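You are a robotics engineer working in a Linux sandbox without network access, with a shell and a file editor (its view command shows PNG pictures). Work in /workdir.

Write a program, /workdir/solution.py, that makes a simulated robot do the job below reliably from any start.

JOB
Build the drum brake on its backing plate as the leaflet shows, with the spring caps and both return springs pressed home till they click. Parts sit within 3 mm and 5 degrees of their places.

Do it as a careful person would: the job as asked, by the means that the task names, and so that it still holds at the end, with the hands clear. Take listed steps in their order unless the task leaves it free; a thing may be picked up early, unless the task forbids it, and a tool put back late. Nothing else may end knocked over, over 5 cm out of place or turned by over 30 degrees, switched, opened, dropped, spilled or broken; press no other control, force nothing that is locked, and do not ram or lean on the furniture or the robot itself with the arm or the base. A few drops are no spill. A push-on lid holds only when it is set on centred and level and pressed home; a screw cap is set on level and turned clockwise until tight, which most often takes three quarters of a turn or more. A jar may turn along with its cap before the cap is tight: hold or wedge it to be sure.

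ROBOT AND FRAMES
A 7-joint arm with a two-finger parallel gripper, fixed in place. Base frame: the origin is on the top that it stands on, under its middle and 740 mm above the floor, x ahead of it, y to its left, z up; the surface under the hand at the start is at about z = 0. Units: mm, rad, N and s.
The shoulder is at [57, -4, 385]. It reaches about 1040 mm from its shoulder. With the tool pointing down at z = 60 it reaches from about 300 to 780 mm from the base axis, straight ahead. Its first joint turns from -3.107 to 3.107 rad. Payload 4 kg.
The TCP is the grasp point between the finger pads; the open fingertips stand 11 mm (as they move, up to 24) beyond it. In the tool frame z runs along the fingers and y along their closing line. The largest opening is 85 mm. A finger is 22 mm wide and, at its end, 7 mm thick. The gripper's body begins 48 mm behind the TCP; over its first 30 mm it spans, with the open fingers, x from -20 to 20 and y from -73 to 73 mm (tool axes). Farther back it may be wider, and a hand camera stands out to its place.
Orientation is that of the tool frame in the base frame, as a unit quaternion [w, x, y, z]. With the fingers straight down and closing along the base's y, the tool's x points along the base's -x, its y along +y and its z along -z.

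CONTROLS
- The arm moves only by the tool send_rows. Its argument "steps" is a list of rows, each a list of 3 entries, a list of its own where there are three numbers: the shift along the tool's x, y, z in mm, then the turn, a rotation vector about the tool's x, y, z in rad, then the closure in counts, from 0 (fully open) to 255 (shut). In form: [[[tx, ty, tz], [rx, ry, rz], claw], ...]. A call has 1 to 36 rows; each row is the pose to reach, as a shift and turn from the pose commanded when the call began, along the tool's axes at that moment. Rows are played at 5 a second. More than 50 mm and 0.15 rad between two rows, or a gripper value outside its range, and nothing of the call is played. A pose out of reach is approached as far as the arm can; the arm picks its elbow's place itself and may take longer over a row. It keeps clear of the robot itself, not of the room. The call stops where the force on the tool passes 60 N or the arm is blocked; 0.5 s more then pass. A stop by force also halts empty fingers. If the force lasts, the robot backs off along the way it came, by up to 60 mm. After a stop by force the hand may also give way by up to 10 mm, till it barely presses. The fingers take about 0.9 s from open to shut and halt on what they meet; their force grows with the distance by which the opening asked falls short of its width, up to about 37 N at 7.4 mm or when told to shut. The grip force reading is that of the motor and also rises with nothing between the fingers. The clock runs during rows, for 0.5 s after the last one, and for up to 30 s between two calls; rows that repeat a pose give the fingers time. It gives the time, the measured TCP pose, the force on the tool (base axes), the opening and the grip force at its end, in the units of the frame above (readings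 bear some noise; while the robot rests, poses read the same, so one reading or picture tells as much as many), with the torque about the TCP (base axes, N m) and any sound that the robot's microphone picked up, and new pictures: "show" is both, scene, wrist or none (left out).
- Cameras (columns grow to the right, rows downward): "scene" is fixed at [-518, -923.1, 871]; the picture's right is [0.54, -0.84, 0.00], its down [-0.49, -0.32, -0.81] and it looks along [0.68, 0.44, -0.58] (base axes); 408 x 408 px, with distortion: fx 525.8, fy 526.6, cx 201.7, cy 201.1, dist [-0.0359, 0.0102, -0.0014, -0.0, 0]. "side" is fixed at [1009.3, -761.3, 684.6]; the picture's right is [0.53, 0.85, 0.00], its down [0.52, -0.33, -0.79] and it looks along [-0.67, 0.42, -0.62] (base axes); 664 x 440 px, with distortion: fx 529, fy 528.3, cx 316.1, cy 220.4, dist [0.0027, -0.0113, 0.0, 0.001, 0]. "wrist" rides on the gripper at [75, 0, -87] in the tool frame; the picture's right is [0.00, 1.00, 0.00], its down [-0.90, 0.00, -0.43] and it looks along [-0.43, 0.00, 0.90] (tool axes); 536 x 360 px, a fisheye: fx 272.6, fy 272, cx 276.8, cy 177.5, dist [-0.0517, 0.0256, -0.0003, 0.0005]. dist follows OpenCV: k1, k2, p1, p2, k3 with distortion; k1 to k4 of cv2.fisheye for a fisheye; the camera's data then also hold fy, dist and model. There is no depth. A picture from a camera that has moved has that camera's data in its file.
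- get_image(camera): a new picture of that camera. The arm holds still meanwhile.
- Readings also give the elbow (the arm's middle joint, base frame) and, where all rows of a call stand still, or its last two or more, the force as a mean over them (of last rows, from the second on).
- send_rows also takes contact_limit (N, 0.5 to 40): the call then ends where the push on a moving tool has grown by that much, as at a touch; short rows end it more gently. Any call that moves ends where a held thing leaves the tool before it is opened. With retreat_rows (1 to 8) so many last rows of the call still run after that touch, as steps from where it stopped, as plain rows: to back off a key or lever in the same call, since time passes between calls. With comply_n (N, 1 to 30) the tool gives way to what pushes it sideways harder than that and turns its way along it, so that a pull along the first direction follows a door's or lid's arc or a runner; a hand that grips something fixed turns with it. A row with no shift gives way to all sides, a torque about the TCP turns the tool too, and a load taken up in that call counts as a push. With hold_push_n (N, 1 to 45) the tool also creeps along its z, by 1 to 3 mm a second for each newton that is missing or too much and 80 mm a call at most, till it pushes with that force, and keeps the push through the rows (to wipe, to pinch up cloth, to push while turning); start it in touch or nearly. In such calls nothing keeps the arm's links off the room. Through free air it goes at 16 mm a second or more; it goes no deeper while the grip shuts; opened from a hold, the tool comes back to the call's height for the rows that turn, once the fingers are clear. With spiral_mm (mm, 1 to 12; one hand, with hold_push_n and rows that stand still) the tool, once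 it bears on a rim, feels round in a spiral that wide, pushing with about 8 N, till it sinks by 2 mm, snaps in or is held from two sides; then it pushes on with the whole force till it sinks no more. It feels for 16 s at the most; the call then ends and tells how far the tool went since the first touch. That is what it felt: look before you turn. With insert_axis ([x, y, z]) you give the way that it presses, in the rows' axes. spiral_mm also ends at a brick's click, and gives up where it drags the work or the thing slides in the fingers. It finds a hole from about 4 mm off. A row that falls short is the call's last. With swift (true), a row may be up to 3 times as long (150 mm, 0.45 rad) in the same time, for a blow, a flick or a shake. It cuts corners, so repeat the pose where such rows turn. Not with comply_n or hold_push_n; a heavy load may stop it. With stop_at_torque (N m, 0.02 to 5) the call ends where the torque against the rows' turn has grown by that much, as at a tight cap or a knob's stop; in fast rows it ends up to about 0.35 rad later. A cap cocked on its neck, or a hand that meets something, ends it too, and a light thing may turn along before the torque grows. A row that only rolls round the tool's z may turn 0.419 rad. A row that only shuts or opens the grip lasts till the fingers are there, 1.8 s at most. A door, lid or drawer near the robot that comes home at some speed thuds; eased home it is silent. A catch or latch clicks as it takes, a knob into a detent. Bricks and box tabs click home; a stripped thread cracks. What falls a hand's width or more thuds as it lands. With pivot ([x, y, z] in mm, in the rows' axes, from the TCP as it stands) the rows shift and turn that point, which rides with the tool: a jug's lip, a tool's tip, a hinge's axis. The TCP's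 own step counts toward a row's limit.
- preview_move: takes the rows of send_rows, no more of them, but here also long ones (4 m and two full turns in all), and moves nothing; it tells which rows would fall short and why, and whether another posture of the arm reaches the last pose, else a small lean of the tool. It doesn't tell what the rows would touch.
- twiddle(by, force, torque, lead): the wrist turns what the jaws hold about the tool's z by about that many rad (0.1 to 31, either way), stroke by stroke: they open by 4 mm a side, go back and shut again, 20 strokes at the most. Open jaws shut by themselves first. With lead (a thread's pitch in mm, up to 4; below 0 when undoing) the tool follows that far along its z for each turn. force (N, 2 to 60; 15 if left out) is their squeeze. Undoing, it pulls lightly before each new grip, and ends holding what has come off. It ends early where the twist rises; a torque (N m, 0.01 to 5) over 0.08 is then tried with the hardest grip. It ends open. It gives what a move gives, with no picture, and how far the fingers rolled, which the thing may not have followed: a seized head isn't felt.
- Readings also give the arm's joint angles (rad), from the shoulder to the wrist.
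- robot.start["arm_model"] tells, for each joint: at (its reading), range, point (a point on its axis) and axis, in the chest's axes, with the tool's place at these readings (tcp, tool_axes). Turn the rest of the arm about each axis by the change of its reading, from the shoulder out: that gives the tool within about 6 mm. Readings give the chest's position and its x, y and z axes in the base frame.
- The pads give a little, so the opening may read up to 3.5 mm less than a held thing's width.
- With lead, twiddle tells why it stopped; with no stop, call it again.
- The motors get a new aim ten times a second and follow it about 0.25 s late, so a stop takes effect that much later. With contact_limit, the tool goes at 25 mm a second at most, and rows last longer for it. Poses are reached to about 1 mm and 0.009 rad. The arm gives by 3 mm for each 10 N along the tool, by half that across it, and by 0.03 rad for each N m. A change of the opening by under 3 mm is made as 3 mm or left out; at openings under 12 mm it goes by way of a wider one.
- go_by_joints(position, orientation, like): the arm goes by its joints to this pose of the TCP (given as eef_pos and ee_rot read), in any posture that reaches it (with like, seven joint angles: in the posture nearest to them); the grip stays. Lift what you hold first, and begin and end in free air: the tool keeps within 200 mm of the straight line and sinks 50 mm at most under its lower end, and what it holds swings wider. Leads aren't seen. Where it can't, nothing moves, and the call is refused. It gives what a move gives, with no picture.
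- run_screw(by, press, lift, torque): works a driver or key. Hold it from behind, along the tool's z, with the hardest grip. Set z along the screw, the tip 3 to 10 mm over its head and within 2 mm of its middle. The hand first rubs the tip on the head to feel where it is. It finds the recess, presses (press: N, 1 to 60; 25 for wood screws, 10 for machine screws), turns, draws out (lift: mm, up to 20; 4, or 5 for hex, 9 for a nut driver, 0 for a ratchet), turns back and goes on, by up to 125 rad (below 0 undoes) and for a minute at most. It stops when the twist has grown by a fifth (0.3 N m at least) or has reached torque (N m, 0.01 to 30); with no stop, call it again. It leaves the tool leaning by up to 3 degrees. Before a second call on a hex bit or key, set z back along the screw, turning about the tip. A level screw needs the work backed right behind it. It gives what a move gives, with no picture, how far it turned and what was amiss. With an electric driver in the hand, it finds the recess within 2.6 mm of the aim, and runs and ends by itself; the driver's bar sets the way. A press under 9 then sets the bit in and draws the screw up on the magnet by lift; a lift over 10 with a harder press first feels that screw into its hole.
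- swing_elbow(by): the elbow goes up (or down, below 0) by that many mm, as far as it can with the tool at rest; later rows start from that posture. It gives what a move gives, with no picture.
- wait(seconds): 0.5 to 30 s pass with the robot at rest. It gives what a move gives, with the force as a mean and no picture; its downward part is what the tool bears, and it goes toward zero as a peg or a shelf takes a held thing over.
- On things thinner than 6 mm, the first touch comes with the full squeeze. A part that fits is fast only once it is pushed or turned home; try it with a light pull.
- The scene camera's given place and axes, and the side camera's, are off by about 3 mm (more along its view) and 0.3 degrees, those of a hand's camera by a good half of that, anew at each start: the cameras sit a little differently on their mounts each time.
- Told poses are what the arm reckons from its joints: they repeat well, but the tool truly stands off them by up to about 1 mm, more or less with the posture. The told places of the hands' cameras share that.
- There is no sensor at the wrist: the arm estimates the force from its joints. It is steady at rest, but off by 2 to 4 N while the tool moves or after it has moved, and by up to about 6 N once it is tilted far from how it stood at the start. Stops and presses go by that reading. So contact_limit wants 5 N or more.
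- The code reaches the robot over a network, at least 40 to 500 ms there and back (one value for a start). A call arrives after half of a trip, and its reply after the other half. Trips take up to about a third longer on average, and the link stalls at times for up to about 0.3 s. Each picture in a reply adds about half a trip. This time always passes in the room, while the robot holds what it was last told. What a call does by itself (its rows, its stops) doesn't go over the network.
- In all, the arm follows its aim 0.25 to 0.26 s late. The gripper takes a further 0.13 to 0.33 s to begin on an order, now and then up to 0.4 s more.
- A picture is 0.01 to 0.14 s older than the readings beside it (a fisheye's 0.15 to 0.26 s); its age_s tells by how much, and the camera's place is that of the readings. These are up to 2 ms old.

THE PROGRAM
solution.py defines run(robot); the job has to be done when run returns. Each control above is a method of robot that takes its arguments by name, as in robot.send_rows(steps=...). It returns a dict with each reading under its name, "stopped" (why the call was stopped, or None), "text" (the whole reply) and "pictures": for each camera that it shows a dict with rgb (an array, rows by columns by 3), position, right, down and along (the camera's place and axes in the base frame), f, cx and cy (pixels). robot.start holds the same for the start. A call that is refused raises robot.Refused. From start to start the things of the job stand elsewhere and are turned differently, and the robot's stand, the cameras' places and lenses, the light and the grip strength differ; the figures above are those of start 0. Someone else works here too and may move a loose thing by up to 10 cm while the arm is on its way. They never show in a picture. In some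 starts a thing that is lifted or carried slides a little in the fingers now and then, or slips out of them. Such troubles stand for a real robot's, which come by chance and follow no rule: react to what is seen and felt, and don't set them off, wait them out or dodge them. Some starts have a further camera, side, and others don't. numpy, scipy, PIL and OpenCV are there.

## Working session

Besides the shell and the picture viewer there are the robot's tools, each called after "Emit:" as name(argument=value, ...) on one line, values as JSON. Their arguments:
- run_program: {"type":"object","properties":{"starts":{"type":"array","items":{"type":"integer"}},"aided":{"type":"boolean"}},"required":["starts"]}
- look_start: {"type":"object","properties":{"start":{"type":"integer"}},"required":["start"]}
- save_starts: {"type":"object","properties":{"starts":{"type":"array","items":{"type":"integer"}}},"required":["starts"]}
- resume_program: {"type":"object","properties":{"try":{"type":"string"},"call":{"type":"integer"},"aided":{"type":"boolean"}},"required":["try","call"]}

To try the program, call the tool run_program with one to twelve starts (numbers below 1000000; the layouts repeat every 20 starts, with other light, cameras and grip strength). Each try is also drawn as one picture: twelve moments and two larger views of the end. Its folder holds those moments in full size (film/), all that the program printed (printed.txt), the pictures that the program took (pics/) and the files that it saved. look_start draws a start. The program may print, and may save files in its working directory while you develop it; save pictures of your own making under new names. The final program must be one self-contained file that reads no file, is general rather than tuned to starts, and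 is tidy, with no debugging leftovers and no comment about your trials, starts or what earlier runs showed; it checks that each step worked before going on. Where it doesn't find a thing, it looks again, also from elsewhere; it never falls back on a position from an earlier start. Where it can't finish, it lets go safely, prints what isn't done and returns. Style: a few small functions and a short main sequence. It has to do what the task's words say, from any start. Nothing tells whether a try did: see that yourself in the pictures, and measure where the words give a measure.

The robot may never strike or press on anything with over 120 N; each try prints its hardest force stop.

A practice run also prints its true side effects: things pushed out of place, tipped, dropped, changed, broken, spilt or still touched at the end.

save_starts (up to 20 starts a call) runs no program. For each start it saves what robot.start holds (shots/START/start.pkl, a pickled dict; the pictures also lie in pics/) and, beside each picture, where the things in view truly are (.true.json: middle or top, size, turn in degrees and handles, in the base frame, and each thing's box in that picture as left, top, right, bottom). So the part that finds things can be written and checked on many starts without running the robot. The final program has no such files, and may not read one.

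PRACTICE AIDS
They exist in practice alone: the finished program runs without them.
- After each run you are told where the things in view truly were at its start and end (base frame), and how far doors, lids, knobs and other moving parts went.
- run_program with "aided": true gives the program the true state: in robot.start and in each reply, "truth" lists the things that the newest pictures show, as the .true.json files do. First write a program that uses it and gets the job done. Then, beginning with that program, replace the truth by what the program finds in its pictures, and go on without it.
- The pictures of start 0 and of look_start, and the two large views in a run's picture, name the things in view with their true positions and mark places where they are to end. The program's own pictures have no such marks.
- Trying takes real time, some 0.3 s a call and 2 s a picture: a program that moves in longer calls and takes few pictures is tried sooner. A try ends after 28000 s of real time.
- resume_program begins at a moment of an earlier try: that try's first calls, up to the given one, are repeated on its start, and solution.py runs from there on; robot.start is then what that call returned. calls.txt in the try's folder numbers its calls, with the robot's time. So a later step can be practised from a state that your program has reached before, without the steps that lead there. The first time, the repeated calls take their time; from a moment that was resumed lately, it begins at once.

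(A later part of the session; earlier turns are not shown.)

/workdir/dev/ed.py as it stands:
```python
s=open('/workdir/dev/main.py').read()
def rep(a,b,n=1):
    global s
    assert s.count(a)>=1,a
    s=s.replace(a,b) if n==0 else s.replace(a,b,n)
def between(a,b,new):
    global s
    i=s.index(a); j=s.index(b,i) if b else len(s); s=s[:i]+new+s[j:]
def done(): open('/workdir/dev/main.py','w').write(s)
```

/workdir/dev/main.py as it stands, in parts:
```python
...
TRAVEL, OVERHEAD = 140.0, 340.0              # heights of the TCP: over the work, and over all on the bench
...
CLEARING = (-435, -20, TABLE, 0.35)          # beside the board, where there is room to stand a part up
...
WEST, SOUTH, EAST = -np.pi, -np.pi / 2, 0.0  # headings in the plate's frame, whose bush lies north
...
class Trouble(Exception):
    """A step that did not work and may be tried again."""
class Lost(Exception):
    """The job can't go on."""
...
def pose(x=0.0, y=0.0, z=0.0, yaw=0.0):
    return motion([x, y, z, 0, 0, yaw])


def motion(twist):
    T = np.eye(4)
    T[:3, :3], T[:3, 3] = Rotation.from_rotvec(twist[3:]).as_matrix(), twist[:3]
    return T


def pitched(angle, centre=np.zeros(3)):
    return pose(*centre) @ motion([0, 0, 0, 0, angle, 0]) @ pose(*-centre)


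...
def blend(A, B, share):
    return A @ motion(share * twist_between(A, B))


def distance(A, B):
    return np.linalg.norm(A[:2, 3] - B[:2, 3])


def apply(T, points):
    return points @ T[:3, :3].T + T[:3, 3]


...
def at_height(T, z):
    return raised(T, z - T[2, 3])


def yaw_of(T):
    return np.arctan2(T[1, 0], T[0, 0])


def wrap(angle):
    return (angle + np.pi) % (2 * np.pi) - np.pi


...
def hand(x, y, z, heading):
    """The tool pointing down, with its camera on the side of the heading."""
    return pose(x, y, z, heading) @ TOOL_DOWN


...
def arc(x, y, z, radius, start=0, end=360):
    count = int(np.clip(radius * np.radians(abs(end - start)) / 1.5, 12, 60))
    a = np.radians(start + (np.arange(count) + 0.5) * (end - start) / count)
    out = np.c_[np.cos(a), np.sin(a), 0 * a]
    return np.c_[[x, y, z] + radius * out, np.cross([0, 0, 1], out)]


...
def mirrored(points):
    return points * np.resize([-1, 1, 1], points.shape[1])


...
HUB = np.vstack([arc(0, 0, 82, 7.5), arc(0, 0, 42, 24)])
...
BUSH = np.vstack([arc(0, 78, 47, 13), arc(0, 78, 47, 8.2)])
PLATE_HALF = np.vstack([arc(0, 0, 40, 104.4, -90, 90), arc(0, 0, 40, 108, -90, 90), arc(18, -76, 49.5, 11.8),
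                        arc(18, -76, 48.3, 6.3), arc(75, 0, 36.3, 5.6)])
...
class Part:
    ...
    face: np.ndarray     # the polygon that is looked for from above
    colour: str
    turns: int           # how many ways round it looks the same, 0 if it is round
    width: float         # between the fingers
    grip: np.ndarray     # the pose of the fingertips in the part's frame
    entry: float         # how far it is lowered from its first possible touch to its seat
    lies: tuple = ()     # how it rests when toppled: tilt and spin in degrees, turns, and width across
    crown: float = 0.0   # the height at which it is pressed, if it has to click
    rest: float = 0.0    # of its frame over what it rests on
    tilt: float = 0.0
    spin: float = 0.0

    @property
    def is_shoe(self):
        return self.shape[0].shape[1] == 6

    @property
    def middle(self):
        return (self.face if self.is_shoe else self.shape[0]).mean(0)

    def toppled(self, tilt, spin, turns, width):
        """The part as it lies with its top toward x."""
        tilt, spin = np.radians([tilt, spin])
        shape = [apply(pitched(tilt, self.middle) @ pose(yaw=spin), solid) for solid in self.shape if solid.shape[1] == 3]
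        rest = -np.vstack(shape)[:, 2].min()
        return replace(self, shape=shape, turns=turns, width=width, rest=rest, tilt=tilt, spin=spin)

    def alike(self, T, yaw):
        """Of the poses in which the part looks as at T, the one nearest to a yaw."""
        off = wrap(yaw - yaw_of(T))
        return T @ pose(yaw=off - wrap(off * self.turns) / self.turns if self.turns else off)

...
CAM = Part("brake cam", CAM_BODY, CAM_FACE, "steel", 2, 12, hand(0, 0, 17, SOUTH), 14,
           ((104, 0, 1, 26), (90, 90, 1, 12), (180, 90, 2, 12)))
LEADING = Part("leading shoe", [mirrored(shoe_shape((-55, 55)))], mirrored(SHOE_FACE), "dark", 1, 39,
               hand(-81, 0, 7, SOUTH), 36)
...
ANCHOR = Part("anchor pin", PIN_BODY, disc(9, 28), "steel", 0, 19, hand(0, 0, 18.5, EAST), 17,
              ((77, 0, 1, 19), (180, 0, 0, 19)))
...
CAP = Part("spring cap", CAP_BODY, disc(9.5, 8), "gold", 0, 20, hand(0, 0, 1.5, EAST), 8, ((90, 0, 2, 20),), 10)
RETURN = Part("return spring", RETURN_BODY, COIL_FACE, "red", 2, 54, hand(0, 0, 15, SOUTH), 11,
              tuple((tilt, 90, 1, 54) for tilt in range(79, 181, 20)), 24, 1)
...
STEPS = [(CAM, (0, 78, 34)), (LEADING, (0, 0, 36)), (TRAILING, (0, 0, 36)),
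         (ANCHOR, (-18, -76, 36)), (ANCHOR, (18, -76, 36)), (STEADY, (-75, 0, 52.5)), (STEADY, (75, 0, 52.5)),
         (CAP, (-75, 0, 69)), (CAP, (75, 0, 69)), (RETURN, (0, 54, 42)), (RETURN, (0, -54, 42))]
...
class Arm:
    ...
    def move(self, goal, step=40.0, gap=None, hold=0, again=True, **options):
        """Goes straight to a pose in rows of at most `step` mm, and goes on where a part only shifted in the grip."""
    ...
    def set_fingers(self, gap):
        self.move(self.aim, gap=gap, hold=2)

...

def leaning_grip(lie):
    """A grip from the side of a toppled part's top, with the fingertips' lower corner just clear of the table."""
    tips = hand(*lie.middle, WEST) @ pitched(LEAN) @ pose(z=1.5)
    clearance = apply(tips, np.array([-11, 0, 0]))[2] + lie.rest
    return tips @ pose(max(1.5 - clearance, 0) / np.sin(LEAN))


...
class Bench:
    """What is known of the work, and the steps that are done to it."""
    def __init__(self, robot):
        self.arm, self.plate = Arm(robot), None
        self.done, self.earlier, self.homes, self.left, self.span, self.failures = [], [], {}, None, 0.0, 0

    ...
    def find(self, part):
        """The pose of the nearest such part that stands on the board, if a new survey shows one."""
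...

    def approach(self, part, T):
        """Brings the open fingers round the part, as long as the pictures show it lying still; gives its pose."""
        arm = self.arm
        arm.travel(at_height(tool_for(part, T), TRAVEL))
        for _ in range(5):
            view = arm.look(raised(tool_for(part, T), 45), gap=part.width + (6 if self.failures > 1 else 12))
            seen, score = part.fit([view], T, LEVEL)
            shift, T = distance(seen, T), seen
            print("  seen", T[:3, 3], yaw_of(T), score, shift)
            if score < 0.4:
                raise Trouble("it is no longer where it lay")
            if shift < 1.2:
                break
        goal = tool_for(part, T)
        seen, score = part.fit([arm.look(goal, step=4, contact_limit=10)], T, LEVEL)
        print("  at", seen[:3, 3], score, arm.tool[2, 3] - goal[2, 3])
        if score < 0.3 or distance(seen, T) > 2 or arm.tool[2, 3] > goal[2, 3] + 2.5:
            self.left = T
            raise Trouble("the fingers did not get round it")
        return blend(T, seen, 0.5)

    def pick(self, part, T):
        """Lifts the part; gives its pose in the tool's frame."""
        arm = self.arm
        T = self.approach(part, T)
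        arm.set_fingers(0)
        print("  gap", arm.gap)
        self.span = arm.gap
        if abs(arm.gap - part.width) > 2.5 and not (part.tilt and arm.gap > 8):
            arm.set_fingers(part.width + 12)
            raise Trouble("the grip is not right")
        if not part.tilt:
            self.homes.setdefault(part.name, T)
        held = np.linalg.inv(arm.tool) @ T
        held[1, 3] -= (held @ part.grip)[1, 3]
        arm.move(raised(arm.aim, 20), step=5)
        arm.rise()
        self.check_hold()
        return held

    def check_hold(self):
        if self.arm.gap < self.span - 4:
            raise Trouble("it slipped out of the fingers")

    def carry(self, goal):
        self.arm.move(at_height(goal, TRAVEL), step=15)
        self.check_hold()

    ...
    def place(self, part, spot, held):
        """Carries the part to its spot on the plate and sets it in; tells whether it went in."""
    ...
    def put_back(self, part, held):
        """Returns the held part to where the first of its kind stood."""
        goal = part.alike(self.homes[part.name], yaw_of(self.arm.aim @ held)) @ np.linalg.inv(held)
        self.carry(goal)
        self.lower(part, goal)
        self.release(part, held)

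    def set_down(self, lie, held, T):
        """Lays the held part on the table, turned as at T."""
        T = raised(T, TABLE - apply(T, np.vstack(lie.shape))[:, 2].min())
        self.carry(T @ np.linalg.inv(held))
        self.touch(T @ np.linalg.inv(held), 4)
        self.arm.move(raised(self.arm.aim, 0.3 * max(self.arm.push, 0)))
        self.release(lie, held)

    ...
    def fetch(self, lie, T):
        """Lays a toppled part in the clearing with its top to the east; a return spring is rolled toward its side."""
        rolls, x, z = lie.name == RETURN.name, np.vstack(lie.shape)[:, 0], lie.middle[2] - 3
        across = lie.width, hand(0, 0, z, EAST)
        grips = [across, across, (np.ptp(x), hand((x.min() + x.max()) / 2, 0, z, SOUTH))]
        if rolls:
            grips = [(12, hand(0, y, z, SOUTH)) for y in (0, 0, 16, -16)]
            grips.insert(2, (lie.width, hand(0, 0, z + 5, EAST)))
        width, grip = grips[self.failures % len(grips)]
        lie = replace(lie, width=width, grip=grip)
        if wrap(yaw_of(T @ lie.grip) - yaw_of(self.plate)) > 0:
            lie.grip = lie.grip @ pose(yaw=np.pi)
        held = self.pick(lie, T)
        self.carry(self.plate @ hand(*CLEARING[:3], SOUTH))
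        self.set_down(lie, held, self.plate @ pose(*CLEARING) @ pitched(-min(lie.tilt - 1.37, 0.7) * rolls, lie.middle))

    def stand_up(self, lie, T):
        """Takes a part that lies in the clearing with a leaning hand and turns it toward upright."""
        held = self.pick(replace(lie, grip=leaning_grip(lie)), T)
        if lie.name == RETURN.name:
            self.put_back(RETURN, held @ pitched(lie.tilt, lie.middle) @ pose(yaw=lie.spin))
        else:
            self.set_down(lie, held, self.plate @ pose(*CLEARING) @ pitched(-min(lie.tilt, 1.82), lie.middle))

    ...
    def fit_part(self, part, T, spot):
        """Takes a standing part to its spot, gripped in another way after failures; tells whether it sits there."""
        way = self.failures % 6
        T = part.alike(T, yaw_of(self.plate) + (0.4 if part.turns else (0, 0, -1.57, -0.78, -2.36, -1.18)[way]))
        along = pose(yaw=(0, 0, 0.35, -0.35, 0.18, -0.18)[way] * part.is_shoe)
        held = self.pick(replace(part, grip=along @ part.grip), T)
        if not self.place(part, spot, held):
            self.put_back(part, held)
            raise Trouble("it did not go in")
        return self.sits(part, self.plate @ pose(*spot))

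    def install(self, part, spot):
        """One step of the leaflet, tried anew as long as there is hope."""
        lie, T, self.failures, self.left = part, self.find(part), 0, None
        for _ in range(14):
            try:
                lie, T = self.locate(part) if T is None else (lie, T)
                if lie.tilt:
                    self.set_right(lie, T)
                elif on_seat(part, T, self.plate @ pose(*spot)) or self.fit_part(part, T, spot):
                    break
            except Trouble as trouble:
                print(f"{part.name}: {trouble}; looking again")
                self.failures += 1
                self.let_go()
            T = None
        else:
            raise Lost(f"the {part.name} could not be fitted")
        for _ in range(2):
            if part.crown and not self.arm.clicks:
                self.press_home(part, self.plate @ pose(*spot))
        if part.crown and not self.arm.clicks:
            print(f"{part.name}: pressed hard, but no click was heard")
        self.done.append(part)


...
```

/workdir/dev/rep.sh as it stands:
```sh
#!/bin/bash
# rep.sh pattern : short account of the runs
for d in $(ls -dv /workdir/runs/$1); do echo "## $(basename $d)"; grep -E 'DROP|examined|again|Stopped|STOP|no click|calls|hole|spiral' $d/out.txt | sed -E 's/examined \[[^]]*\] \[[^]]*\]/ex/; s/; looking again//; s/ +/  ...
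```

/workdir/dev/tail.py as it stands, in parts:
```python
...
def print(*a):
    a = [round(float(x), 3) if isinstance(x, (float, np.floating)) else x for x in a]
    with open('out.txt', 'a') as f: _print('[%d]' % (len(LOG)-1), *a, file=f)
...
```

View /workdir/pics/a1.png

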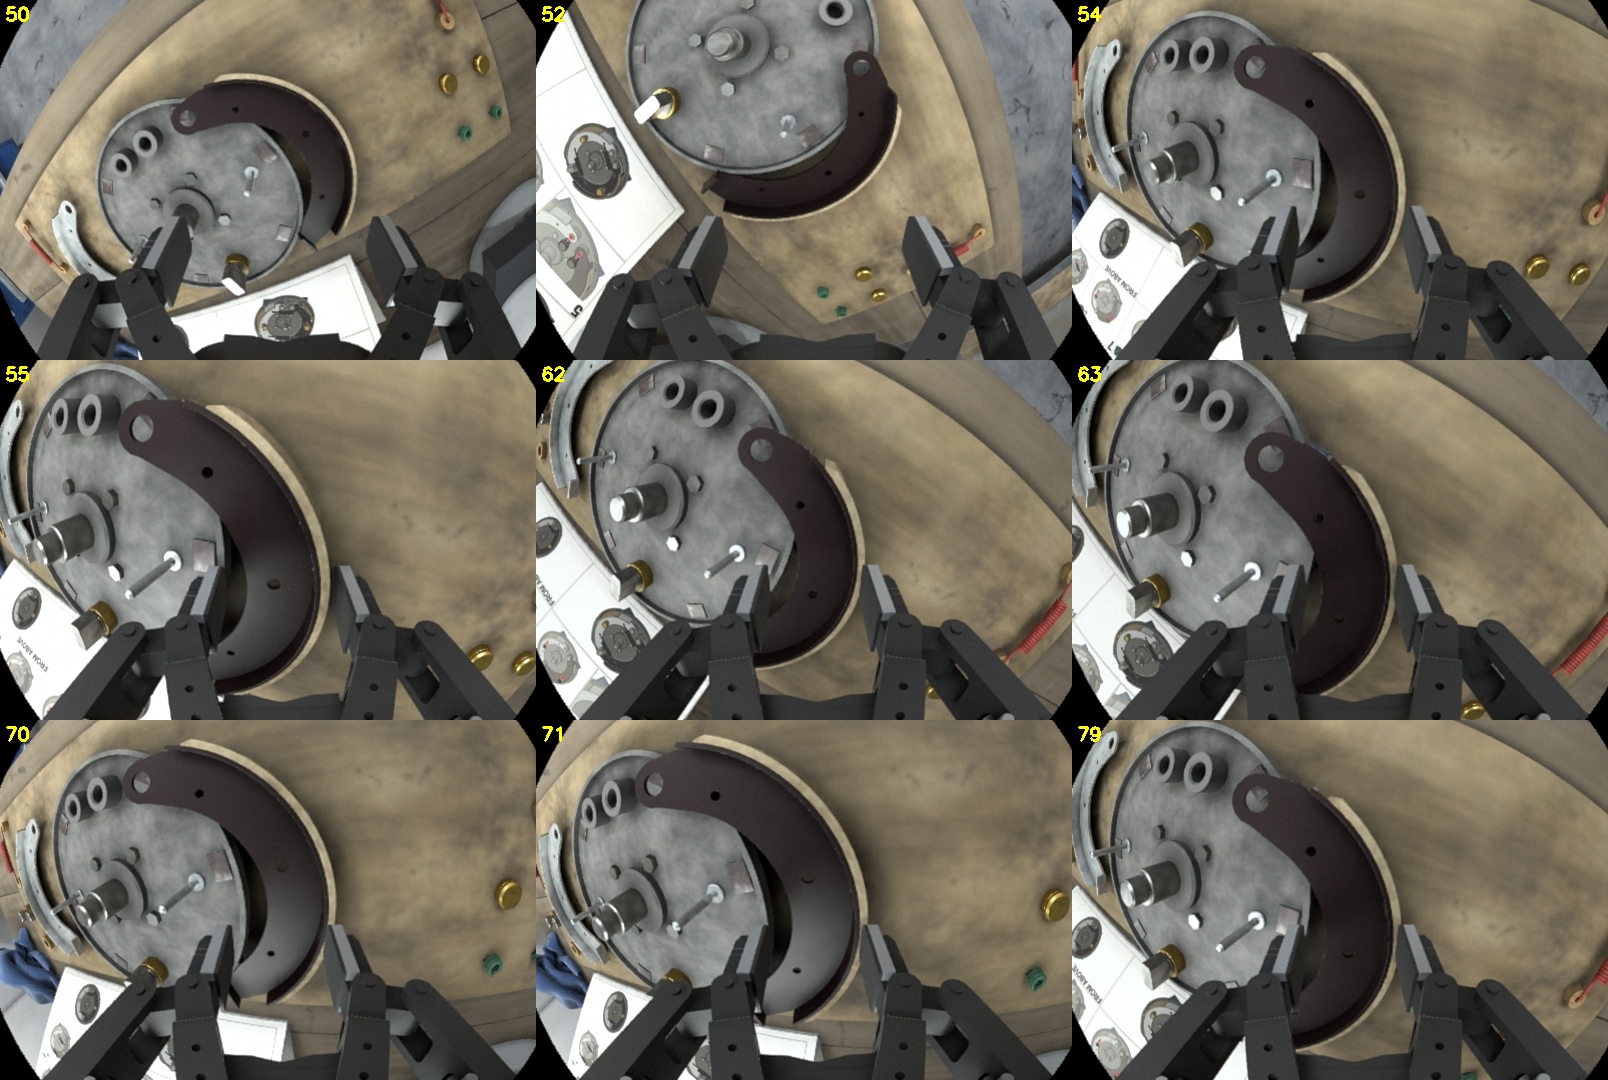

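```bash
cd /workdir/dev; python - <<'E'
from ed import *
rep('''    rest: float = 0.0    # of its frame over what it rests on
''','''    rest: float = 0.0    # of its frame over what it rests on
    play: float = 12.0   # how much wider the fingers open to go round it
''')
rep('''PLATE_HALF = np.vstack([''','''STEADY_POSTS = np.vstack([arc(x, 0, 75.5, 3) for x in (-75, 75)])
PLATE_HALF = np.vstack([''')
rep('''def leaning_grip(lie):''','''def grips(lie):
    """The ways to take a part as it lies, the usual one first."""
    if lie.is_shoe:
        by_rim = replace(lie, width=7.5, play=20, grip=pose(15.5 * np.sign(lie.middle[0]), 0, 12) @ lie.grip)
        return [replace(way, grip=pose(yaw=yaw) @ way.grip) for yaw in (0, 0.35, -0.35) for way in (lie, by_rim)]
    x, z = np.concatenate([item[:, 0] for item in lie.shape]), lie.middle[2] - 3
    if lie.tilt and lie.name == RETURN.name:
        ways = [(12, hand(0, y, z, SOUTH)) for y in (0, 16, -16)] + [(lie.width, hand(0, 0, z + 5, EAST))]
    elif lie.tilt:
        ways = [(lie.width, hand(0, 0, z, EAST)), (np.ptp(x), hand((x.min() + x.max()) / 2, 0, z, SOUTH))]
    elif lie.turns:
        ways = [(lie.width, lie.grip)] + [(26, lie.grip @ pose(yaw=np.pi / 2))] * (lie is CAM)
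    else:
        ways = [(lie.width, lie.grip @ pose(yaw=k * np.pi / 8)) for k in (0, 4, 2, 6, 1, 5, 3, 7)]
    return [replace(lie, width=width, grip=grip @ pose(shift), play=play)
            for shift in (0, 6, -6) for play in (12, 6) for width, grip in ways]


def intrusion(obstacles, lie, T):
    """How far points reach into the room that the open fingers need round a part."""
    x, y, z = apply(np.linalg.inv(T @ lie.grip), obstacles).T
    beside = (lie.width + lie.play) / 2 + 10 + np.maximum(-z - 20, 0) - abs(y)
    return max(np.min([12.5 - abs(x), beside, 1 - z], axis=0).max(), 0)


def leaning_grip(lie):''')
rep("gap=part.width + (6 if self.failures > 1 else 12))","gap=part.width + part.play)")
rep('''        if score < 0.3 or distance(seen, T) > 2 or arm.tool[2, 3] > goal[2, 3] + 2.5:
            self.left = T
''','''        if score < 0.3 or distance(seen, T) > 2 or arm.tool[2, 3] > goal[2, 3] + 2.5:
            self.left, self.misses = seen if score > 0.3 else None, self.misses + 1
''')
rep("self.span, self.failures = [], [], {}, None, 0.0, 0","self.span, self.misses = [], [], {}, None, 0.0, 0")
rep('''            arm.set_fingers(part.width + 12)
            raise Trouble("the grip is not right")
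        if not part.tilt:
            self.homes.setdefault(part.name, T)
''','''            arm.set_fingers(max(arm.gap, part.width) + part.play)
            self.misses += 1
            raise Trouble("the grip is not right")
        if not part.tilt and distance(T, self.homes.get(part.name, T)) < 5:
            self.homes[part.name] = T
        self.misses = 0
''')
rep('''    def approach(self, part, T):''','''    def choose_grip(self, lie, T):
        """The part with the grip that keeps clearest of the work, or with the next best after a miss."""
        fitted = [apply(pose(*spot), item[:, :3]) for part, spot in STEPS[:len(self.done)] for item in part.shape]
        fixed = np.vstack([HUB, BUSH, STEADY_POSTS, PLATE_HALF, mirrored(PLATE_HALF)])[:, :3]
        obstacles = apply(self.plate, np.vstack([fixed, *fitted]))
        ways = sorted(grips(lie), key=lambda way: intrusion(obstacles, way, T))
        way = ways[self.misses % len(ways)]
        print("  grip", self.misses, way.width, way.play, way.grip[:3, 3], yaw_of(way.grip), intrusion(obstacles, way, T))
        toward_leaflet = wrap(yaw_of(T @ way.grip) - yaw_of(self.plate) - 0.4) > 0 and not lie.is_shoe
        return replace(way, grip=way.grip @ pose(yaw=np.pi * toward_leaflet))

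    def approach(self, part, T):''')
between('''        rolls, x, z = lie.name == RETURN.name''','''    def stand_up''','''        held = self.pick(self.choose_grip(lie, T), T)
        roll = min(lie.tilt - 1.37, 0.7) * (lie.name == RETURN.name)
        self.carry(self.plate @ hand(*CLEARING[:3], SOUTH))
        self.set_down(lie, held, self.plate @ pose(*CLEARING) @ pitched(-roll, lie.middle))

''')
between('''        """Takes a standing part to its spot, gripped''','''        if not self.place(part, spot, held):''','''        """Takes a standing part to its spot; tells whether it sits there."""
        T = part.alike(T, yaw_of(self.plate))
        held, tool = self.pick(self.choose_grip(part, T), T), self.arm.tool
        held = np.linalg.inv(tool) @ part.alike(tool @ held, yaw_of(tool) - yaw_of(part.grip))
''')
rep('''        lie, T, self.failures, self.left = part, self.find(part), 0, None
''','''        lie, T, self.misses, self.left = part, self.find(part), 0, None
        if T is not None:
            self.homes.setdefault(part.name, T)
''')
rep('''                self.failures += 1
''','')
rep('''        goal = part.alike(self.homes[part.name], yaw_of(self.arm.aim @ held)) @ np.linalg.inv(held)
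''','''        if part.name not in self.homes:
            raise Lost(f"there is nowhere to stand the {part.name}")
        goal = part.alike(self.homes[part.name], yaw_of(self.arm.aim @ held)) @ np.linalg.inv(held)
''')
done()
E
cat > t12.py <<'E'
from logs import *
class R: start=dict(ee_rot=[0,0,1,0],eef_pos=[500,0,200],finger_gap=85,contact_force=[0,0,0])
b=Bench(R()); b.plate=pose(370,-345)
def show(n,lie,T,k=4):
    b.done=[p for p,_ in STEPS[:n]]; print(lie.name,T[:3,3])
    for b.misses in range(k): w=b.choose_grip(lie,b.plate@T)
show(3,ANCHOR,pose(118.3,-36.5,12))
show(8,CAP,pose(-70,21,52.5))
show(9,RETURN.toppled(79,90,1,54),pose(-126,27,12+RETURN.toppled(79,90,1,54).rest))
show(1,LEADING,pose(-55,8,34.5,.17)@pitched(-.1))
show(1,LEADING,pose(-138,-10,12),2)
show(0,CAM,pose(120,0,12))
show(0,CAM,pose(305,85,12),2)
show(9,RETURN,pose(305,-77,13,1.57),2)
show(7,CAP,pose(-280,28,12),2)
E
python t12.py
```

```text
anchor pin [118.3 -36.5  12. ]
  grip 0 19 12 [ 0.   0.  18.5] -0.39269908169872414 0
  grip 1 19 6 [ 0.   0.  18.5] -0.39269908169872414 0
  grip 2 19 12 [ 6.   0.  18.5] 0.0 0
  grip 3 19 12 [ 4.24 -4.24 18.5 ] -0.7853981633974484 0
spring cap [-70.   21.   52.5]
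  grip 0 20 12 [4.24 4.24 1.5 ] -2.356194490192345 0
  grip 1 20 12 [2.3  5.54 1.5 ] -1.9634954084936207 0
  grip 2 20 6 [4.24 4.24 1.5 ] -2.356194490192345 0
  grip 3 20 6 [2.3  5.54 1.5 ] -1.9634954084936207 0
return spring [-126.     27.      0.19]
  grip 0 54 12 [ 0.   0.  19.7] 0.0 0
  grip 1 54 6 [ 0.   0.  19.7] 0.0 0
  grip 2 54 12 [-6.   0.  19.7] 0.0 0
  grip 3 54 6 [-6.   0.  19.7] 0.0 0
leading shoe [-55.    8.   34.5]
  grip 0 7.5 20 [-96.5   0.   19. ] -1.5707963267948963 0
  grip 1 7.5 20 [-90.65 -33.09  19.  ] -1.2207963267948965 0
  grip 2 7.5 20 [-90.65  33.09  19.  ] -1.9207963267948964 0
  grip 3 39 12.0 [-76.09  27.77   7.  ] -1.9207963267948964 4.49353287464886
leading shoe [-138.  -10.   12.]
  grip 0 39 12.0 [-81.   0.   7.] -1.5707963267948963 0
  grip 1 7.5 20 [-96.5   0.   19. ] -1.5707963267948963 0
brake cam [120.   0.  12.]
  grip 0 26 12 [ 6.  0. 17.] -3.1415926535897927 0
  grip 1 26 6 [ 6.  0. 17.] -3.1415926535897927 0
  grip 2 26 12 [ 0.  0. 17.] -3.1415926535897927 0.4629910973602023
  grip 3 26 6 [ 0.  0. 17.] -3.1415926535897927 0.4629910973602023
brake cam [305.  85.  12.]
  grip 0 12 12 [ 0.  0. 17.] -1.5707963267948963 0
  grip 1 26 12 [ 0.  0. 17.] -3.1415926535897927 0
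return spring [305. -77.  13.]
  grip 0 54 12 [ 0.  0. 15.] -1.5707963267948963 0
  grip 1 54 6 [ 0.  0. 15.] -1.5707963267948963 0
spring cap [-280.   28.   12.]
  grip 0 20 12 [0.  0.  1.5] 0.0 0
  grip 1 20 12 [0.  0.  1.5] -1.5707963267948963 0
```

```bash
cd /workdir; cat > dev/x2.py <<'E'

DROPS = [.3, .6, .6, .25, .25, .25, .25, .25, .25, .3, .3]
_carry, _install = Bench.carry, Bench.install
def install(self, part, spot):
    self.rng = np.random.default_rng(int(self.arm.robot.start['pictures']['wrist']['rgb'].mean() * 1e4) + len(self.done))
    self.part = part; self.to_drop = self.rng.uniform() < DROPS[len(self.done)]
    _install(self, part, spot)
def carry(self, goal):
    if self.to_drop:
        self.to_drop = False; arm, rng = self.arm, self.rng
        share = rng.uniform(0.45, 0.97); a = rng.uniform(0, 6.28); tilt = 0.05 if self.part.is_shoe else rng.uniform(0.0, 0.2)
        level = blend(arm.aim, at_height(goal, TRAVEL), share)
        arm.move(level @ motion([0, 0, 0, tilt * np.cos(a), tilt * np.sin(a), 0]))
        arm.set_fingers(self.span + 14); arm.move(level, gap=0, hold=4)
        print('DROP', self.part.name, share)
        self.check_hold()
    _carry(self, goal)
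Bench.install, Bench.carry = install, carry
E
sed -i "s/'DROP|examined|again/'DROP|examined|grip [1-9]|grip 0 7.5|again/" dev/rep.sh; cat dev/main.py dev/tail.py dev/x2.py > solution.py
```

```text
(no output)
```

Emit:
run_program(starts=[57,58,59,60,61,62,63,64], aided=true)

```text
start 57: the program ran to its end; ended at 565 s after 101 calls; force stops 0; side effects: none; picture: runs/017_start57/film.png
truly, at the start (base frame, mm): brake cam middle [675.0, -260.0, 30.0], turned 0.0 degrees; leading brakeshoe middle [179.0, -352.0, 27.0], turned 0.0 degrees; anchor pin middle [650.0, -320.0, 26.0], turned 0.0 degrees; steady spring middle [90.0, -260.0, 20.0], turned 0.0 degrees; trailing brakeshoe middle [561.0, -352.0, 27.0], turned 0.0 degrees; anchor pin middle [702.0, -320.0, 26.0], turned 0.0 degrees; steady spring middle [38.0, -260.0, 20.0], turned 0.0 degrees; spring cap middle [90.0, -317.0, 17.0], turned 0.0 degrees; return spring middle [65.0, -422.0, 25.0], turned 90.0 degrees; spring cap middle [38.0, -317.0, 17.0], turned 0.0 degrees; return spring middle [675.0, -422.0, 25.0], turned 90.0 degrees; brake leaflet middle [461.0, -52.0, 133.0], turned -12.0 degrees
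truly, at the end (base frame, mm): brake cam middle [370.0, -267.0, 53.0], turned -1.0 degrees; leading brakeshoe middle [295.0, -341.0, 83.0], turned 12.0 degrees; anchor pin middle [650.0, -320.0, 26.0], turned 0.0 degrees; steady spring middle [90.0, -260.0, 20.0], turned 0.0 degrees; trailing brakeshoe middle [561.0, -352.0, 27.0], turned 0.0 degrees; anchor pin middle [702.0, -320.0, 26.0], turned 0.0 degrees; steady spring middle [38.0, -260.0, 20.0], turned 0.0 degrees; spring cap middle [90.0, -317.0, 17.0], turned 0.0 degrees; return spring middle [65.0, -422.0, 25.0], turned 90.0 degrees; spring cap middle [38.0, -317.0, 17.0], turned 0.0 degrees; return spring middle [675.0, -422.0, 25.0], turned 90.0 degrees; backing plate middle [370.0, -345.0, 47.0], turned 0.0 degrees; brake board middle [370.0, -355.0, 12.0], turned 0.0 degrees; brake leaflet middle [461.0, -52.0, 133.0], turned -12.0 degrees

start 58: the program ran to its end; ended at 753 s after 140 calls; force stops 0; side effects: none; picture: runs/017_start58/film.png
truly, at the start (base frame, mm): brake cam middle [310.0, 625.0, 30.0], turned 90.0 degrees; leading brakeshoe middle [402.0, 129.0, 27.0], turned 90.0 degrees; anchor pin middle [370.0, 600.0, 26.0], turned 90.0 degrees; steady spring middle [310.0, 40.0, 20.0], turned 90.0 degrees; trailing brakeshoe middle [403.0, 511.0, 27.0], turned 90.0 degrees; anchor pin middle [370.0, 652.0, 26.0], turned 90.0 degrees; steady spring middle [310.0, -12.0, 20.0], turned 90.0 degrees; spring cap middle [367.0, 40.0, 17.0], turned 90.0 degrees; return spring middle [472.0, 15.0, 25.0], turned 180.0 degrees; spring cap middle [367.0, -12.0, 17.0], turned 90.0 degrees; return spring middle [472.0, 625.0, 25.0], turned 180.0 degrees; brake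 leaflet middle [112.0, 381.0, 133.0], turned 92.0 degrees; backing plate middle [395.0, 320.0, 47.0], turned 90.0 degrees; brake board middle [405.0, 320.0, 12.0], turned 90.0 degrees; blue shorts middle [205.0, 824.0, 33.0], its own corners (two of the hem, then the upper outer ends) [[213.0, 877.0, 1.0], [96.0, 871.0, 1.0], [82.0, 763.0, 3.0], [231.0, 736.0, 3.0]], the middle of its top edge [127.0, 808.0, 1.0], 18% lying open
truly, at the end (base frame, mm): brake cam middle [317.0, 320.0, 53.0], turned 89.0 degrees; leading brakeshoe middle [392.0, 267.0, 51.0], turned 90.0 degrees; anchor pin middle [370.0, 600.0, 26.0], turned 90.0 degrees; steady spring middle [310.0, 40.0, 20.0], turned 90.0 degrees; trailing brakeshoe middle [378.0, 465.0, 60.0], turned 11.0 degrees; anchor pin middle [370.0, 652.0, 26.0], turned 90.0 degrees; steady spring middle [310.0, -12.0, 20.0], turned 90.0 degrees; spring cap middle [367.0, 40.0, 17.0], turned 90.0 degrees; return spring middle [472.0, 15.0, 25.0], turned 180.0 degrees; spring cap middle [367.0, -12.0, 17.0], turned 90.0 degrees; return spring middle [472.0, 625.0, 25.0], turned 180.0 degrees

start 59: the program ran to its end; ended at 889 s after 270 calls; force stops 0; side effects: none; picture: runs/017_start59/film.png
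truly, at the start (base frame, mm): brake cam middle [675.0, -260.0, 30.0], turned 0.0 degrees; leading brakeshoe middle [179.0, -352.0, 27.0], turned 0.0 degrees; anchor pin middle [650.0, -320.0, 26.0], turned 0.0 degrees; steady spring middle [90.0, -260.0, 20.0], turned 0.0 degrees; trailing brakeshoe middle [560.0, -353.0, 27.0], turned 0.0 degrees; anchor pin middle [702.0, -320.0, 26.0], turned 0.0 degrees; steady spring middle [38.0, -260.0, 20.0], turned 0.0 degrees; spring cap middle [90.0, -317.0, 17.0], turned 0.0 degrees; return spring middle [65.0, -422.0, 25.0], turned 90.0 degrees; spring cap middle [38.0, -317.0, 17.0], turned 0.0 degrees; return spring middle [675.0, -422.0, 25.0], turned 90.0 degrees; brake leaflet middle [448.0, -55.0, 133.0], turned 7.0 degrees; backing plate middle [370.0, -345.0, 47.0], turned 0.0 degrees; brake board middle [370.0, -355.0, 12.0], turned 0.0 degrees
truly, at the end (base frame, mm): brake cam middle [370.0, -267.0, 53.0], turned 0.0 degrees; leading brakeshoe middle [318.0, -342.0, 51.0], turned 0.0 degrees; anchor pin middle [352.0, -421.0, 50.0], turned -128.0 degrees; steady spring middle [90.0, -260.0, 20.0], turned 0.0 degrees; trailing brakeshoe middle [422.0, -343.0, 51.0], turned 0.0 degrees; anchor pin middle [378.0, -403.0, 42.0], turned -103.0 degrees; steady spring middle [38.0, -260.0, 20.0], turned 0.0 degrees; spring cap middle [90.0, -317.0, 17.0], turned 0.0 degrees; return spring middle [65.0, -422.0, 25.0], turned 90.0 degrees; spring cap middle [38.0, -317.0, 17.0], turned 0.0 degrees; return spring middle [675.0, -422.0, 25.0], turned 90.0 degrees

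start 60: the program ran to its end; ended at 825 s after 290 calls; force stops 0; side effects: none; picture: runs/017_start60/film.png
truly, at the start (base frame, mm): brake cam middle [675.0, -260.0, 30.0], turned 0.0 degrees; leading brakeshoe middle [179.0, -352.0, 27.0], turned 0.0 degrees; anchor pin middle [650.0, -320.0, 26.0], turned 0.0 degrees; steady spring middle [90.0, -260.0, 20.0], turned 0.0 degrees; trailing brakeshoe middle [560.0, -353.0, 27.0], turned 0.0 degrees; anchor pin middle [702.0, -320.0, 26.0], turned 0.0 degrees; steady spring middle [38.0, -260.0, 20.0], turned 0.0 degrees; spring cap middle [90.0, -317.0, 17.0], turned 0.0 degrees; return spring middle [65.0, -422.0, 25.0], turned 90.0 degrees; spring cap middle [38.0, -317.0, 17.0], turned 0.0 degrees; return spring middle [675.0, -422.0, 25.0], turned 90.0 degrees; brake leaflet middle [473.0, -56.0, 133.0], turned 0.0 degrees; backing plate middle [370.0, -345.0, 47.0], turned 0.0 degrees; brake board middle [370.0, -355.0, 12.0], turned 0.0 degrees; blue shorts middle [874.0, -155.0, 33.0], its own corners (two of the hem, then the upper outer ends) [[926.0, -164.0, 1.0], [921.0, -46.0, 1.0], [813.0, -32.0, 3.0], [786.0, -181.0, 3.0]], the middle of its top edge [858.0, -77.0, 1.0], 18% lying open
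truly, at the end (base frame, mm): brake cam middle [370.0, -267.0, 53.0], turned -1.0 degrees; leading brakeshoe middle [317.0, -342.0, 51.0], turned 0.0 degrees; anchor pin middle [352.0, -421.0, 50.0], turned -9.0 degrees; steady spring middle [445.0, -346.0, 61.0], turned 0.0 degrees; trailing brakeshoe middle [423.0, -343.0, 51.0], turned 0.0 degrees; anchor pin middle [388.0, -421.0, 50.0], turned 0.0 degrees; steady spring middle [295.0, -346.0, 61.0], turned 11.0 degrees; spring cap middle [445.0, -345.0, 74.0], turned 0.0 degrees; return spring middle [370.0, -291.0, 54.0], turned 0.0 degrees; spring cap middle [295.0, -345.0, 74.0], turned 17.0 degrees; return spring middle [370.0, -399.0, 54.0], turned 0.0 degrees; backing plate middle [370.0, -345.0, 47.0], turned 0.0 degrees; brake board middle [370.0, -355.0, 12.0], turned 0.0 degrees; brake leaflet middle [473.0, -56.0, 133.0], turned 0.0 degrees

start 61: the program ran to its end; ended at 805 s after 180 calls; force stops 0; side effects: none; picture: runs/017_start61/film.png
truly, at the start (base frame, mm): brake cam middle [310.0, 625.0, 30.0], turned 90.0 degrees; leading brakeshoe middle [402.0, 130.0, 27.0], turned 90.0 degrees; anchor pin middle [370.0, 600.0, 26.0], turned 90.0 degrees; steady spring middle [310.0, 40.0, 20.0], turned 90.0 degrees; trailing brakeshoe middle [402.0, 511.0, 27.0], turned 90.0 degrees; anchor pin middle [370.0, 652.0, 26.0], turned 90.0 degrees; steady spring middle [310.0, -12.0, 20.0], turned 90.0 degrees; spring cap middle [367.0, 40.0, 17.0], turned 90.0 degrees; return spring middle [472.0, 15.0, 25.0], turned 180.0 degrees; spring cap middle [367.0, -12.0, 17.0], turned 90.0 degrees; return spring middle [472.0, 625.0, 25.0], turned 180.0 degrees;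 backing plate middle [395.0, 320.0, 47.0], turned 90.0 degrees; brake board middle [405.0, 320.0, 12.0], turned 90.0 degrees; brake leaflet middle [136.0, 371.0, 133.0], turned 91.0 degrees
truly, at the end (base frame, mm): brake cam middle [316.0, 320.0, 53.0], turned 92.0 degrees; leading brakeshoe middle [392.0, 268.0, 51.0], turned 90.0 degrees; anchor pin middle [370.0, 600.0, 26.0], turned 90.0 degrees; steady spring middle [310.0, 40.0, 20.0], turned 90.0 degrees; trailing brakeshoe middle [388.0, 404.0, 84.0], turned 55.0 degrees; anchor pin middle [370.0, 652.0, 26.0], turned 90.0 degrees; steady spring middle [310.0, -12.0, 20.0], turned 90.0 degrees; spring cap middle [367.0, 40.0, 17.0], turned 90.0 degrees; return spring middle [472.0, 15.0, 25.0], turned 180.0 degrees; spring cap middle [367.0, -12.0, 17.0], turned 90.0 degrees; return spring middle [472.0, 625.0, 25.0], turned 180.0 degrees; backing plate middle [395.0, 320.0, 47.0], turned 90.0 degrees; brake board middle [405.0, 320.0, 12.0], turned 90.0 degrees

start 62: the program ran to its end; ended at 836 s after 290 calls; force stops 0; side effects: none; picture: runs/017_start62/film.png
truly, at the start (base frame, mm): brake cam middle [310.0, 625.0, 30.0], turned 90.0 degrees; leading brakeshoe middle [402.0, 129.0, 27.0], turned 90.0 degrees; anchor pin middle [370.0, 600.0, 26.0], turned 90.0 degrees; steady spring middle [310.0, 40.0, 20.0], turned 90.0 degrees; trailing brakeshoe middle [403.0, 511.0, 27.0], turned 90.0 degrees; anchor pin middle [370.0, 652.0, 26.0], turned 90.0 degrees; steady spring middle [310.0, -12.0, 20.0], turned 90.0 degrees; spring cap middle [367.0, 40.0, 17.0], turned 90.0 degrees; return spring middle [472.0, 15.0, 25.0], turned 180.0 degrees; spring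 cap middle [367.0, -12.0, 17.0], turned 90.0 degrees; return spring middle [472.0, 625.0, 25.0], turned 180.0 degrees; brake leaflet middle [133.0, 370.0, 133.0], turned 86.0 degrees; backing plate middle [395.0, 320.0, 47.0], turned 90.0 degrees; brake board middle [405.0, 320.0, 12.0], turned 90.0 degrees
truly, at the end (base frame, mm): brake cam middle [318.0, 321.0, 53.0], turned 90.0 degrees; leading brakeshoe middle [393.0, 267.0, 51.0], turned 90.0 degrees; anchor pin middle [472.0, 302.0, 50.0], turned 89.0 degrees; steady spring middle [395.0, 395.0, 61.0], turned 91.0 degrees; trailing brakeshoe middle [393.0, 373.0, 51.0], turned 90.0 degrees; anchor pin middle [471.0, 338.0, 50.0], turned 92.0 degrees; steady spring middle [395.0, 246.0, 61.0], turned 82.0 degrees; spring cap middle [395.0, 395.0, 74.0], turned 89.0 degrees; return spring middle [341.0, 320.0, 54.0], turned 90.0 degrees; spring cap middle [395.0, 245.0, 74.0], turned 90.0 degrees; return spring middle [449.0, 320.0, 54.0], turned 90.0 degrees; backing plate middle [395.0, 320.0, 47.0], turned 90.0 degrees; brake board middle [405.0, 320.0, 12.0], turned 90.0 degrees; brake leaflet middle [133.0, 370.0, 133.0], turned 86.0 degrees

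start 63: the program ran to its end; ended at 1492 s after 491 calls; force stops 0; side effects: none; picture: runs/017_start63/film.png
truly, at the start (base frame, mm): brake cam middle [310.0, 625.0, 30.0], turned 90.0 degrees; leading brakeshoe middle [402.0, 129.0, 27.0], turned 90.0 degrees; anchor pin middle [370.0, 600.0, 26.0], turned 90.0 degrees; steady spring middle [310.0, 40.0, 20.0], turned 90.0 degrees; trailing brakeshoe middle [403.0, 511.0, 27.0], turned 90.0 degrees; anchor pin middle [370.0, 652.0, 26.0], turned 90.0 degrees; steady spring middle [310.0, -12.0, 20.0], turned 90.0 degrees; spring cap middle [367.0, 40.0, 17.0], turned 90.0 degrees; return spring middle [472.0, 15.0, 25.0], turned 180.0 degrees; spring cap middle [367.0, -12.0, 17.0], turned 90.0 degrees; return spring middle [472.0, 625.0, 25.0], turned 180.0 degrees; backing plate middle [395.0, 320.0, 47.0], turned 90.0 degrees; brake board middle [405.0, 320.0, 12.0], turned 90.0 degrees
truly, at the end (base frame, mm): brake cam middle [318.0, 321.0, 53.0], turned 90.0 degrees; leading brakeshoe middle [393.0, 268.0, 51.0], turned 90.0 degrees; anchor pin middle [472.0, 302.0, 50.0], turned 90.0 degrees; steady spring middle [396.0, 396.0, 61.0], turned -132.0 degrees; trailing brakeshoe middle [392.0, 373.0, 51.0], turned 90.0 degrees; anchor pin middle [471.0, 338.0, 50.0], turned 165.0 degrees; steady spring middle [394.0, 245.0, 61.0], turned 96.0 degrees; spring cap middle [395.0, 395.0, 74.0], turned 89.0 degrees; return spring middle [341.0, 320.0, 54.0], turned 90.0 degrees; spring cap middle [395.0, 245.0, 74.0], turned 89.0 degrees; return spring middle [449.0, 320.0, 54.0], turned 90.0 degrees; backing plate middle [395.0, 320.0, 47.0], turned 90.0 degrees; brake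 board middle [405.0, 320.0, 12.0], turned 90.0 degrees; brake leaflet middle [123.0, 356.0, 133.0], turned 87.0 degrees

start 64: the program ran to its end; ended at 831 s after 314 calls; force stops 0; side effects: none; picture: runs/017_start64/film.png
truly, at the start (base frame, mm): brake cam middle [675.0, -260.0, 30.0], turned 0.0 degrees; leading brakeshoe middle [179.0, -352.0, 27.0], turned 0.0 degrees; anchor pin middle [650.0, -320.0, 26.0], turned 0.0 degrees; steady spring middle [90.0, -260.0, 20.0], turned 0.0 degrees; trailing brakeshoe middle [560.0, -353.0, 27.0], turned 0.0 degrees; anchor pin middle [702.0, -320.0, 26.0], turned 0.0 degrees; steady spring middle [38.0, -260.0, 20.0], turned 0.0 degrees; spring cap middle [90.0, -317.0, 17.0], turned 0.0 degrees; return spring middle [65.0, -422.0, 25.0], turned 90.0 degrees; spring cap middle [38.0, -317.0, 17.0], turned 0.0 degrees; return spring middle [675.0, -422.0, 25.0], turned 90.0 degrees
truly, at the end (base frame, mm): brake cam middle [370.0, -267.0, 53.0], turned 0.0 degrees; leading brakeshoe middle [318.0, -343.0, 51.0], turned 0.0 degrees; anchor pin middle [352.0, -421.0, 50.0], turned 0.0 degrees; steady spring middle [445.0, -345.0, 61.0], turned -1.0 degrees; trailing brakeshoe middle [423.0, -343.0, 51.0], turned 0.0 degrees; anchor pin middle [389.0, -421.0, 50.0], turned 0.0 degrees; steady spring middle [295.0, -346.0, 61.0], turned -2.0 degrees; spring cap middle [445.0, -345.0, 74.0], turned 0.0 degrees; return spring middle [370.0, -291.0, 54.0], turned 0.0 degrees; spring cap middle [295.0, -345.0, 74.0], turned 41.0 degrees; return spring middle [370.0, -399.0, 54.0], turned 0.0 degrees; backing plate middle [370.0, -345.0, 47.0], turned 0.0 degrees; brake board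 middle [370.0, -355.0, 12.0], turned 0.0 degrees; brake leaflet middle [489.0, -57.0, 133.0], turned 5.0 degrees
```

```bash
cd /workdir; dev/rep.sh '017*' 100 | awk '{k=$0; sub(/^\[[0-9]+\] /,"",k); print}' | cut -c1-95 | head -150
```

```text
## 017_start57
[44] DROP leading shoe 0.915
[44] leading shoe: it slipped out of the fingers
[54] ex 0.191 0.0 [ 236.32 -279.11 -3.19] -2.762 0.217
[58] ex 0.264 0.0 [ 357.7 -263.63 69.2 ] 0.367 0.236
[62] ex 0.304 0.0 [ 359.36 -346.99 52.26] -0.017 0.294
[72] ex 0.191 0.0 [ 215.82 -291.99 33.8 ] -2.64 0.194
[76] ex 0.298 0.0 [ 349.34 -328.8 30.01] -0.389 0.296
[80] ex 0.311 0.0 [ 348.3 -333.29 29.77] -0.366 0.258
[90] ex 0.111 0.0 [-115.58 -250.02 -0. ] -0.76 0.144
[94] ex 0.188 0.0 [ -30.11 -165.01 70.15] -1.746 0.201
[98] ex 0.331 0.0 [ 362.22 -326.88 25.28] -0.997 0.175
[98] Stopped: the leading shoe was not found. Not fitted: leading shoe, trailing shoe, anchor p
[101] calls 102 real 1124.428 cpu 298.276
## 017_start58
[44] DROP leading shoe 0.613
[44] leading shoe: it slipped out of the fingers
[54] ex 0.701 0.0 [405.21 269.22 37.03] 1.537 0.76
[54] grip 0 7.5 20 [-96.5 0. 19. ] -1.571 0
[83] DROP trailing shoe 0.663
[83] trailing shoe: it slipped out of the fingers
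[93] ex 0.275 0.0 [344.97 526.7 -12.95] -1.455 0.158
[97] ex 0.284 0.0 [365.61 510.39 69.47] -1.434 0.204
[101] ex 0.27 0.0 [399.04 402.74 -2.11] 2.056 0.188
[111] ex 0.28 0.0 [348.35 521.68 -7.16] -1.108 0.188
[115] ex 0.304 0.0 [363.1 507.98 47.09] -1.034 0.221
[119] ex 0.264 0.0 [403.33 395.55 17.18] 2.321 0.219
[129] ex 0.163 0.0 [568.05 62.5 -10.49] -0.243 0.135
[133] ex 0.166 0.0 [580.34 184.31 40.14] -0.26 0.118
[137] ex 0.189 0.0 [ 548.27 -183.34 5.44] -1.081 0.146
[137] Stopped: the trailing shoe was not found. Not fitted: trailing shoe, anchor pin, anchor p
[140] calls 141 real 1469.0 cpu 355.346
## 017_start59
[26] STOP ['move:475', 'lower:746', 'place:775', 'fit_part:859', 'install:874', 'install:960'] 
[26] spiral [-1.34 -0.33 3. ] 0
[65] DROP trailing shoe 0.514
[65] trailing shoe: it slipped out of the fingers
[75] ex 0.748 0.0 [ 433.8 -351.61 31.54] -0.016 0.939
[105] DROP anchor pin 0.921
[105] anchor pin: it slipped out of the fingers
[117] ex 0.4 77.0 [ 348.61 -385.39 22.59] 2.31 0.681
[136] ex 0.504 77.0 [ -71.48 -365.97 -10.71] 0.51 0.604
[154] ex 0.577 0.0 [ -65.49 -364.59 -1.44] 0.144 0.792
[183] DROP anchor pin 0.869
[183] anchor pin: it slipped out of the fingers
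[195] ex 0.332 77.0 [ 370.78 -390.47 32.51] 1.336 0.414
[207] ex 0.37 77.0 [ 370.14 -389.15 34.3 ] 1.429 0.462
[212] anchor pin: the grip is not right
[225] ex 0.34 77.0 [ 376.9 -404.77 30.2 ] 2.102 0.39
[231] ex 0.045 180.0 [ -63.09 -255.5 46.34] 0.244 0.064
[243] ex 0.329 77.0 [ 373.31 -390.08 34.26] 1.471 0.436
[255] ex 0.238 180.0 [ 438.71 -294.61 41.04] 2.166 0.34
[261] ex 0.326 77.0 [ 460.33 -332.21 47.69] -1.291 0.4
[267] ex 0.04 77.0 [ -61.85 -300.68 47.17] -1.894 0.165
[267] Stopped: the anchor pin was not found. Not fitted: anchor pin, steady spring, steady spri
[270] calls 271 real 1568.464 cpu 179.452
## 017_start60
[44] DROP leading shoe 0.512
[44] leading shoe: it slipped out of the fingers
[54] ex 0.765 0.0 [ 305.83 -348.93 30.14] -0.004 0.748
[59] STOP ['move:475', 'pick:712', 'fit_part:857', 'install:874', 'install:960'] stopped in row
[61] leading shoe: it slipped out of the fingers
[75] ex 0.796 0.0 [ 30.87 -363.72 -0.43] 0.013 0.879
[290] calls 291 real 1572.863 cpu 147.555
## 017_start61
[24] DROP brake cam 0.711
[24] brake cam: it slipped out of the fingers
[36] ex 0.713 104.0 [288.95 434.53 -6.6 ] 2.741 0.757
[55] ex 0.668 104.0 [ 416.61 -115.35 -19.37] 1.927 0.805
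[73] ex 0.72 0.0 [ 416.31 -113.47 -0.77] -1.255 0.806
[84] spiral [-1.03 0.35 5.9 ] 0
[123] DROP trailing shoe 0.958
[123] trailing shoe: it slipped out of the fingers
[133] ex 0.218 0.0 [343.06 441.47 15.88] -1.472 0.146
[137] ex 0.277 0.0 [389.75 334.58 63.33] 1.563 0.201
[141] ex 0.255 0.0 [392.55 336.23 59.18] 1.408 0.27
[151] ex 0.255 0.0 [318.76 471.53 23.3 ] -2.031 0.245
[155] ex 0.271 0.0 [355.1 327.21 37.41] 1.578 0.204
[159] ex 0.281 0.0 [344.1 326.34 39.69] 2.671 0.321
[169] ex 0.197 0.0 [ 560.15 -183.78 66.72] -0.471 0.164
[173] ex 0.169 0.0 [580.81 202.23 35.65] -0.106 0.133
[177] ex 0.172 0.0 [547.68 71.94 -5.2 ] -0.713 0.152
[177] Stopped: the trailing shoe was not found. Not fitted: trailing shoe, anchor pin, anchor p
[180] calls 181 real 1502.573 cpu 343.57
## 017_start62
[44] DROP leading shoe 0.836
[44] leading shoe: it slipped out of the fingers
[54] ex 0.567 0.0 [390.1 277.24 53.5 ] 1.626 0.742
[54] grip 0 7.5 20 [-96.5 0. 19. ] -1.571 0
[84] DROP trailing shoe 0.532
[84] trailing shoe: it slipped out of the fingers
[94] ex 0.652 0.0 [400.51 374.67 37.97] 1.559 0.87
[94] grip 0 7.5 20 [96.5 0. 19. ] -1.571 0
[290] calls 291 real 1600.04 cpu 139.232
## 017_start63
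[65] DROP trailing shoe 0.6
[65] trailing shoe: it slipped out of the fingers
[75] ex 0.703 0.0 [397.02 377.07 35.29] 1.54 0.977
[75] grip 0 7.5 20 [96.5 0. 19. ] -1.571 0
[124] DROP anchor pin 0.648
[124] anchor pin: it slipped out of the fingers
[136] ex 0.461 77.0 [462.04 458.21 -0.17] 0.55 0.827
[155] ex 0.377 77.0 [ 412.52 -114.82 -14.07] 1.865 0.755
[173] ex 0.526 0.0 [ 413.59 -116.15 -1.53] 2.687 0.847
[203] DROP steady spring 0.688
[203] steady spring: it slipped out of the fingers
[215] ex 0.875 90.0 [381.58 182.28 11.35] -2.28 0.887
[234] ex 0.901 90.0 [ 412.02 -115.33 -1.78] -1.366 0.707
[252] ex 0.918 90.0 [ 411.38 -116.22 -2.74] -0.064 0.862
[271] ex 0.933 0.0 [ 413.43 -115.94 0.69] 2.071 0.836
[301] DROP steady spring 0.512
[301] steady spring: it slipped out of the fingers
[313] ex 0.9 0.0 [324.59 148.33 12.39] 2.041 0.767
[390] DROP return spring 0.596
[390] return spring: it slipped out of the fingers
[402] ex 0.778 79.0 [355.28 196.1 0.1 ] 1.267 0.953
[421] ex 0.825 79.0 [ 412.81 -115.33 -10.81] 1.912 0.889
[439] ex 0.835 0.0 [472.12 13.52 13.22] 3.128 0.848
[491] calls 492 real 2633.563 cpu 214.441
## 017_start64
[44] DROP leading shoe 0.809
[44] leading shoe: it slipped out of the fingers
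[54] ex 0.573 0.0 [ 343.78 -343.69 29.37] 0.019 0.71
[54] grip 0 7.5 20 [-90.65 33.09 19. ] -1.921 0.254
[83] DROP trailing shoe 0.952
[83] trailing shoe: it slipped out of the fingers
[93] ex 0.443 0.0 [ 389.21 -344.7 92.22] -0.088 0.853
[93] grip 0 7.5 20 [96.5 0. 19. ] -1.571 0
[203] DROP spring cap 0.956
[203] spring cap: it slipped out of the fingers
[215] hole 0.067
[215] ex 0.783 0.0 [ 283.85 -338.87 66.53] -0.026 0.888
[314] calls 315 real 1599.696 cpu 144.427
```

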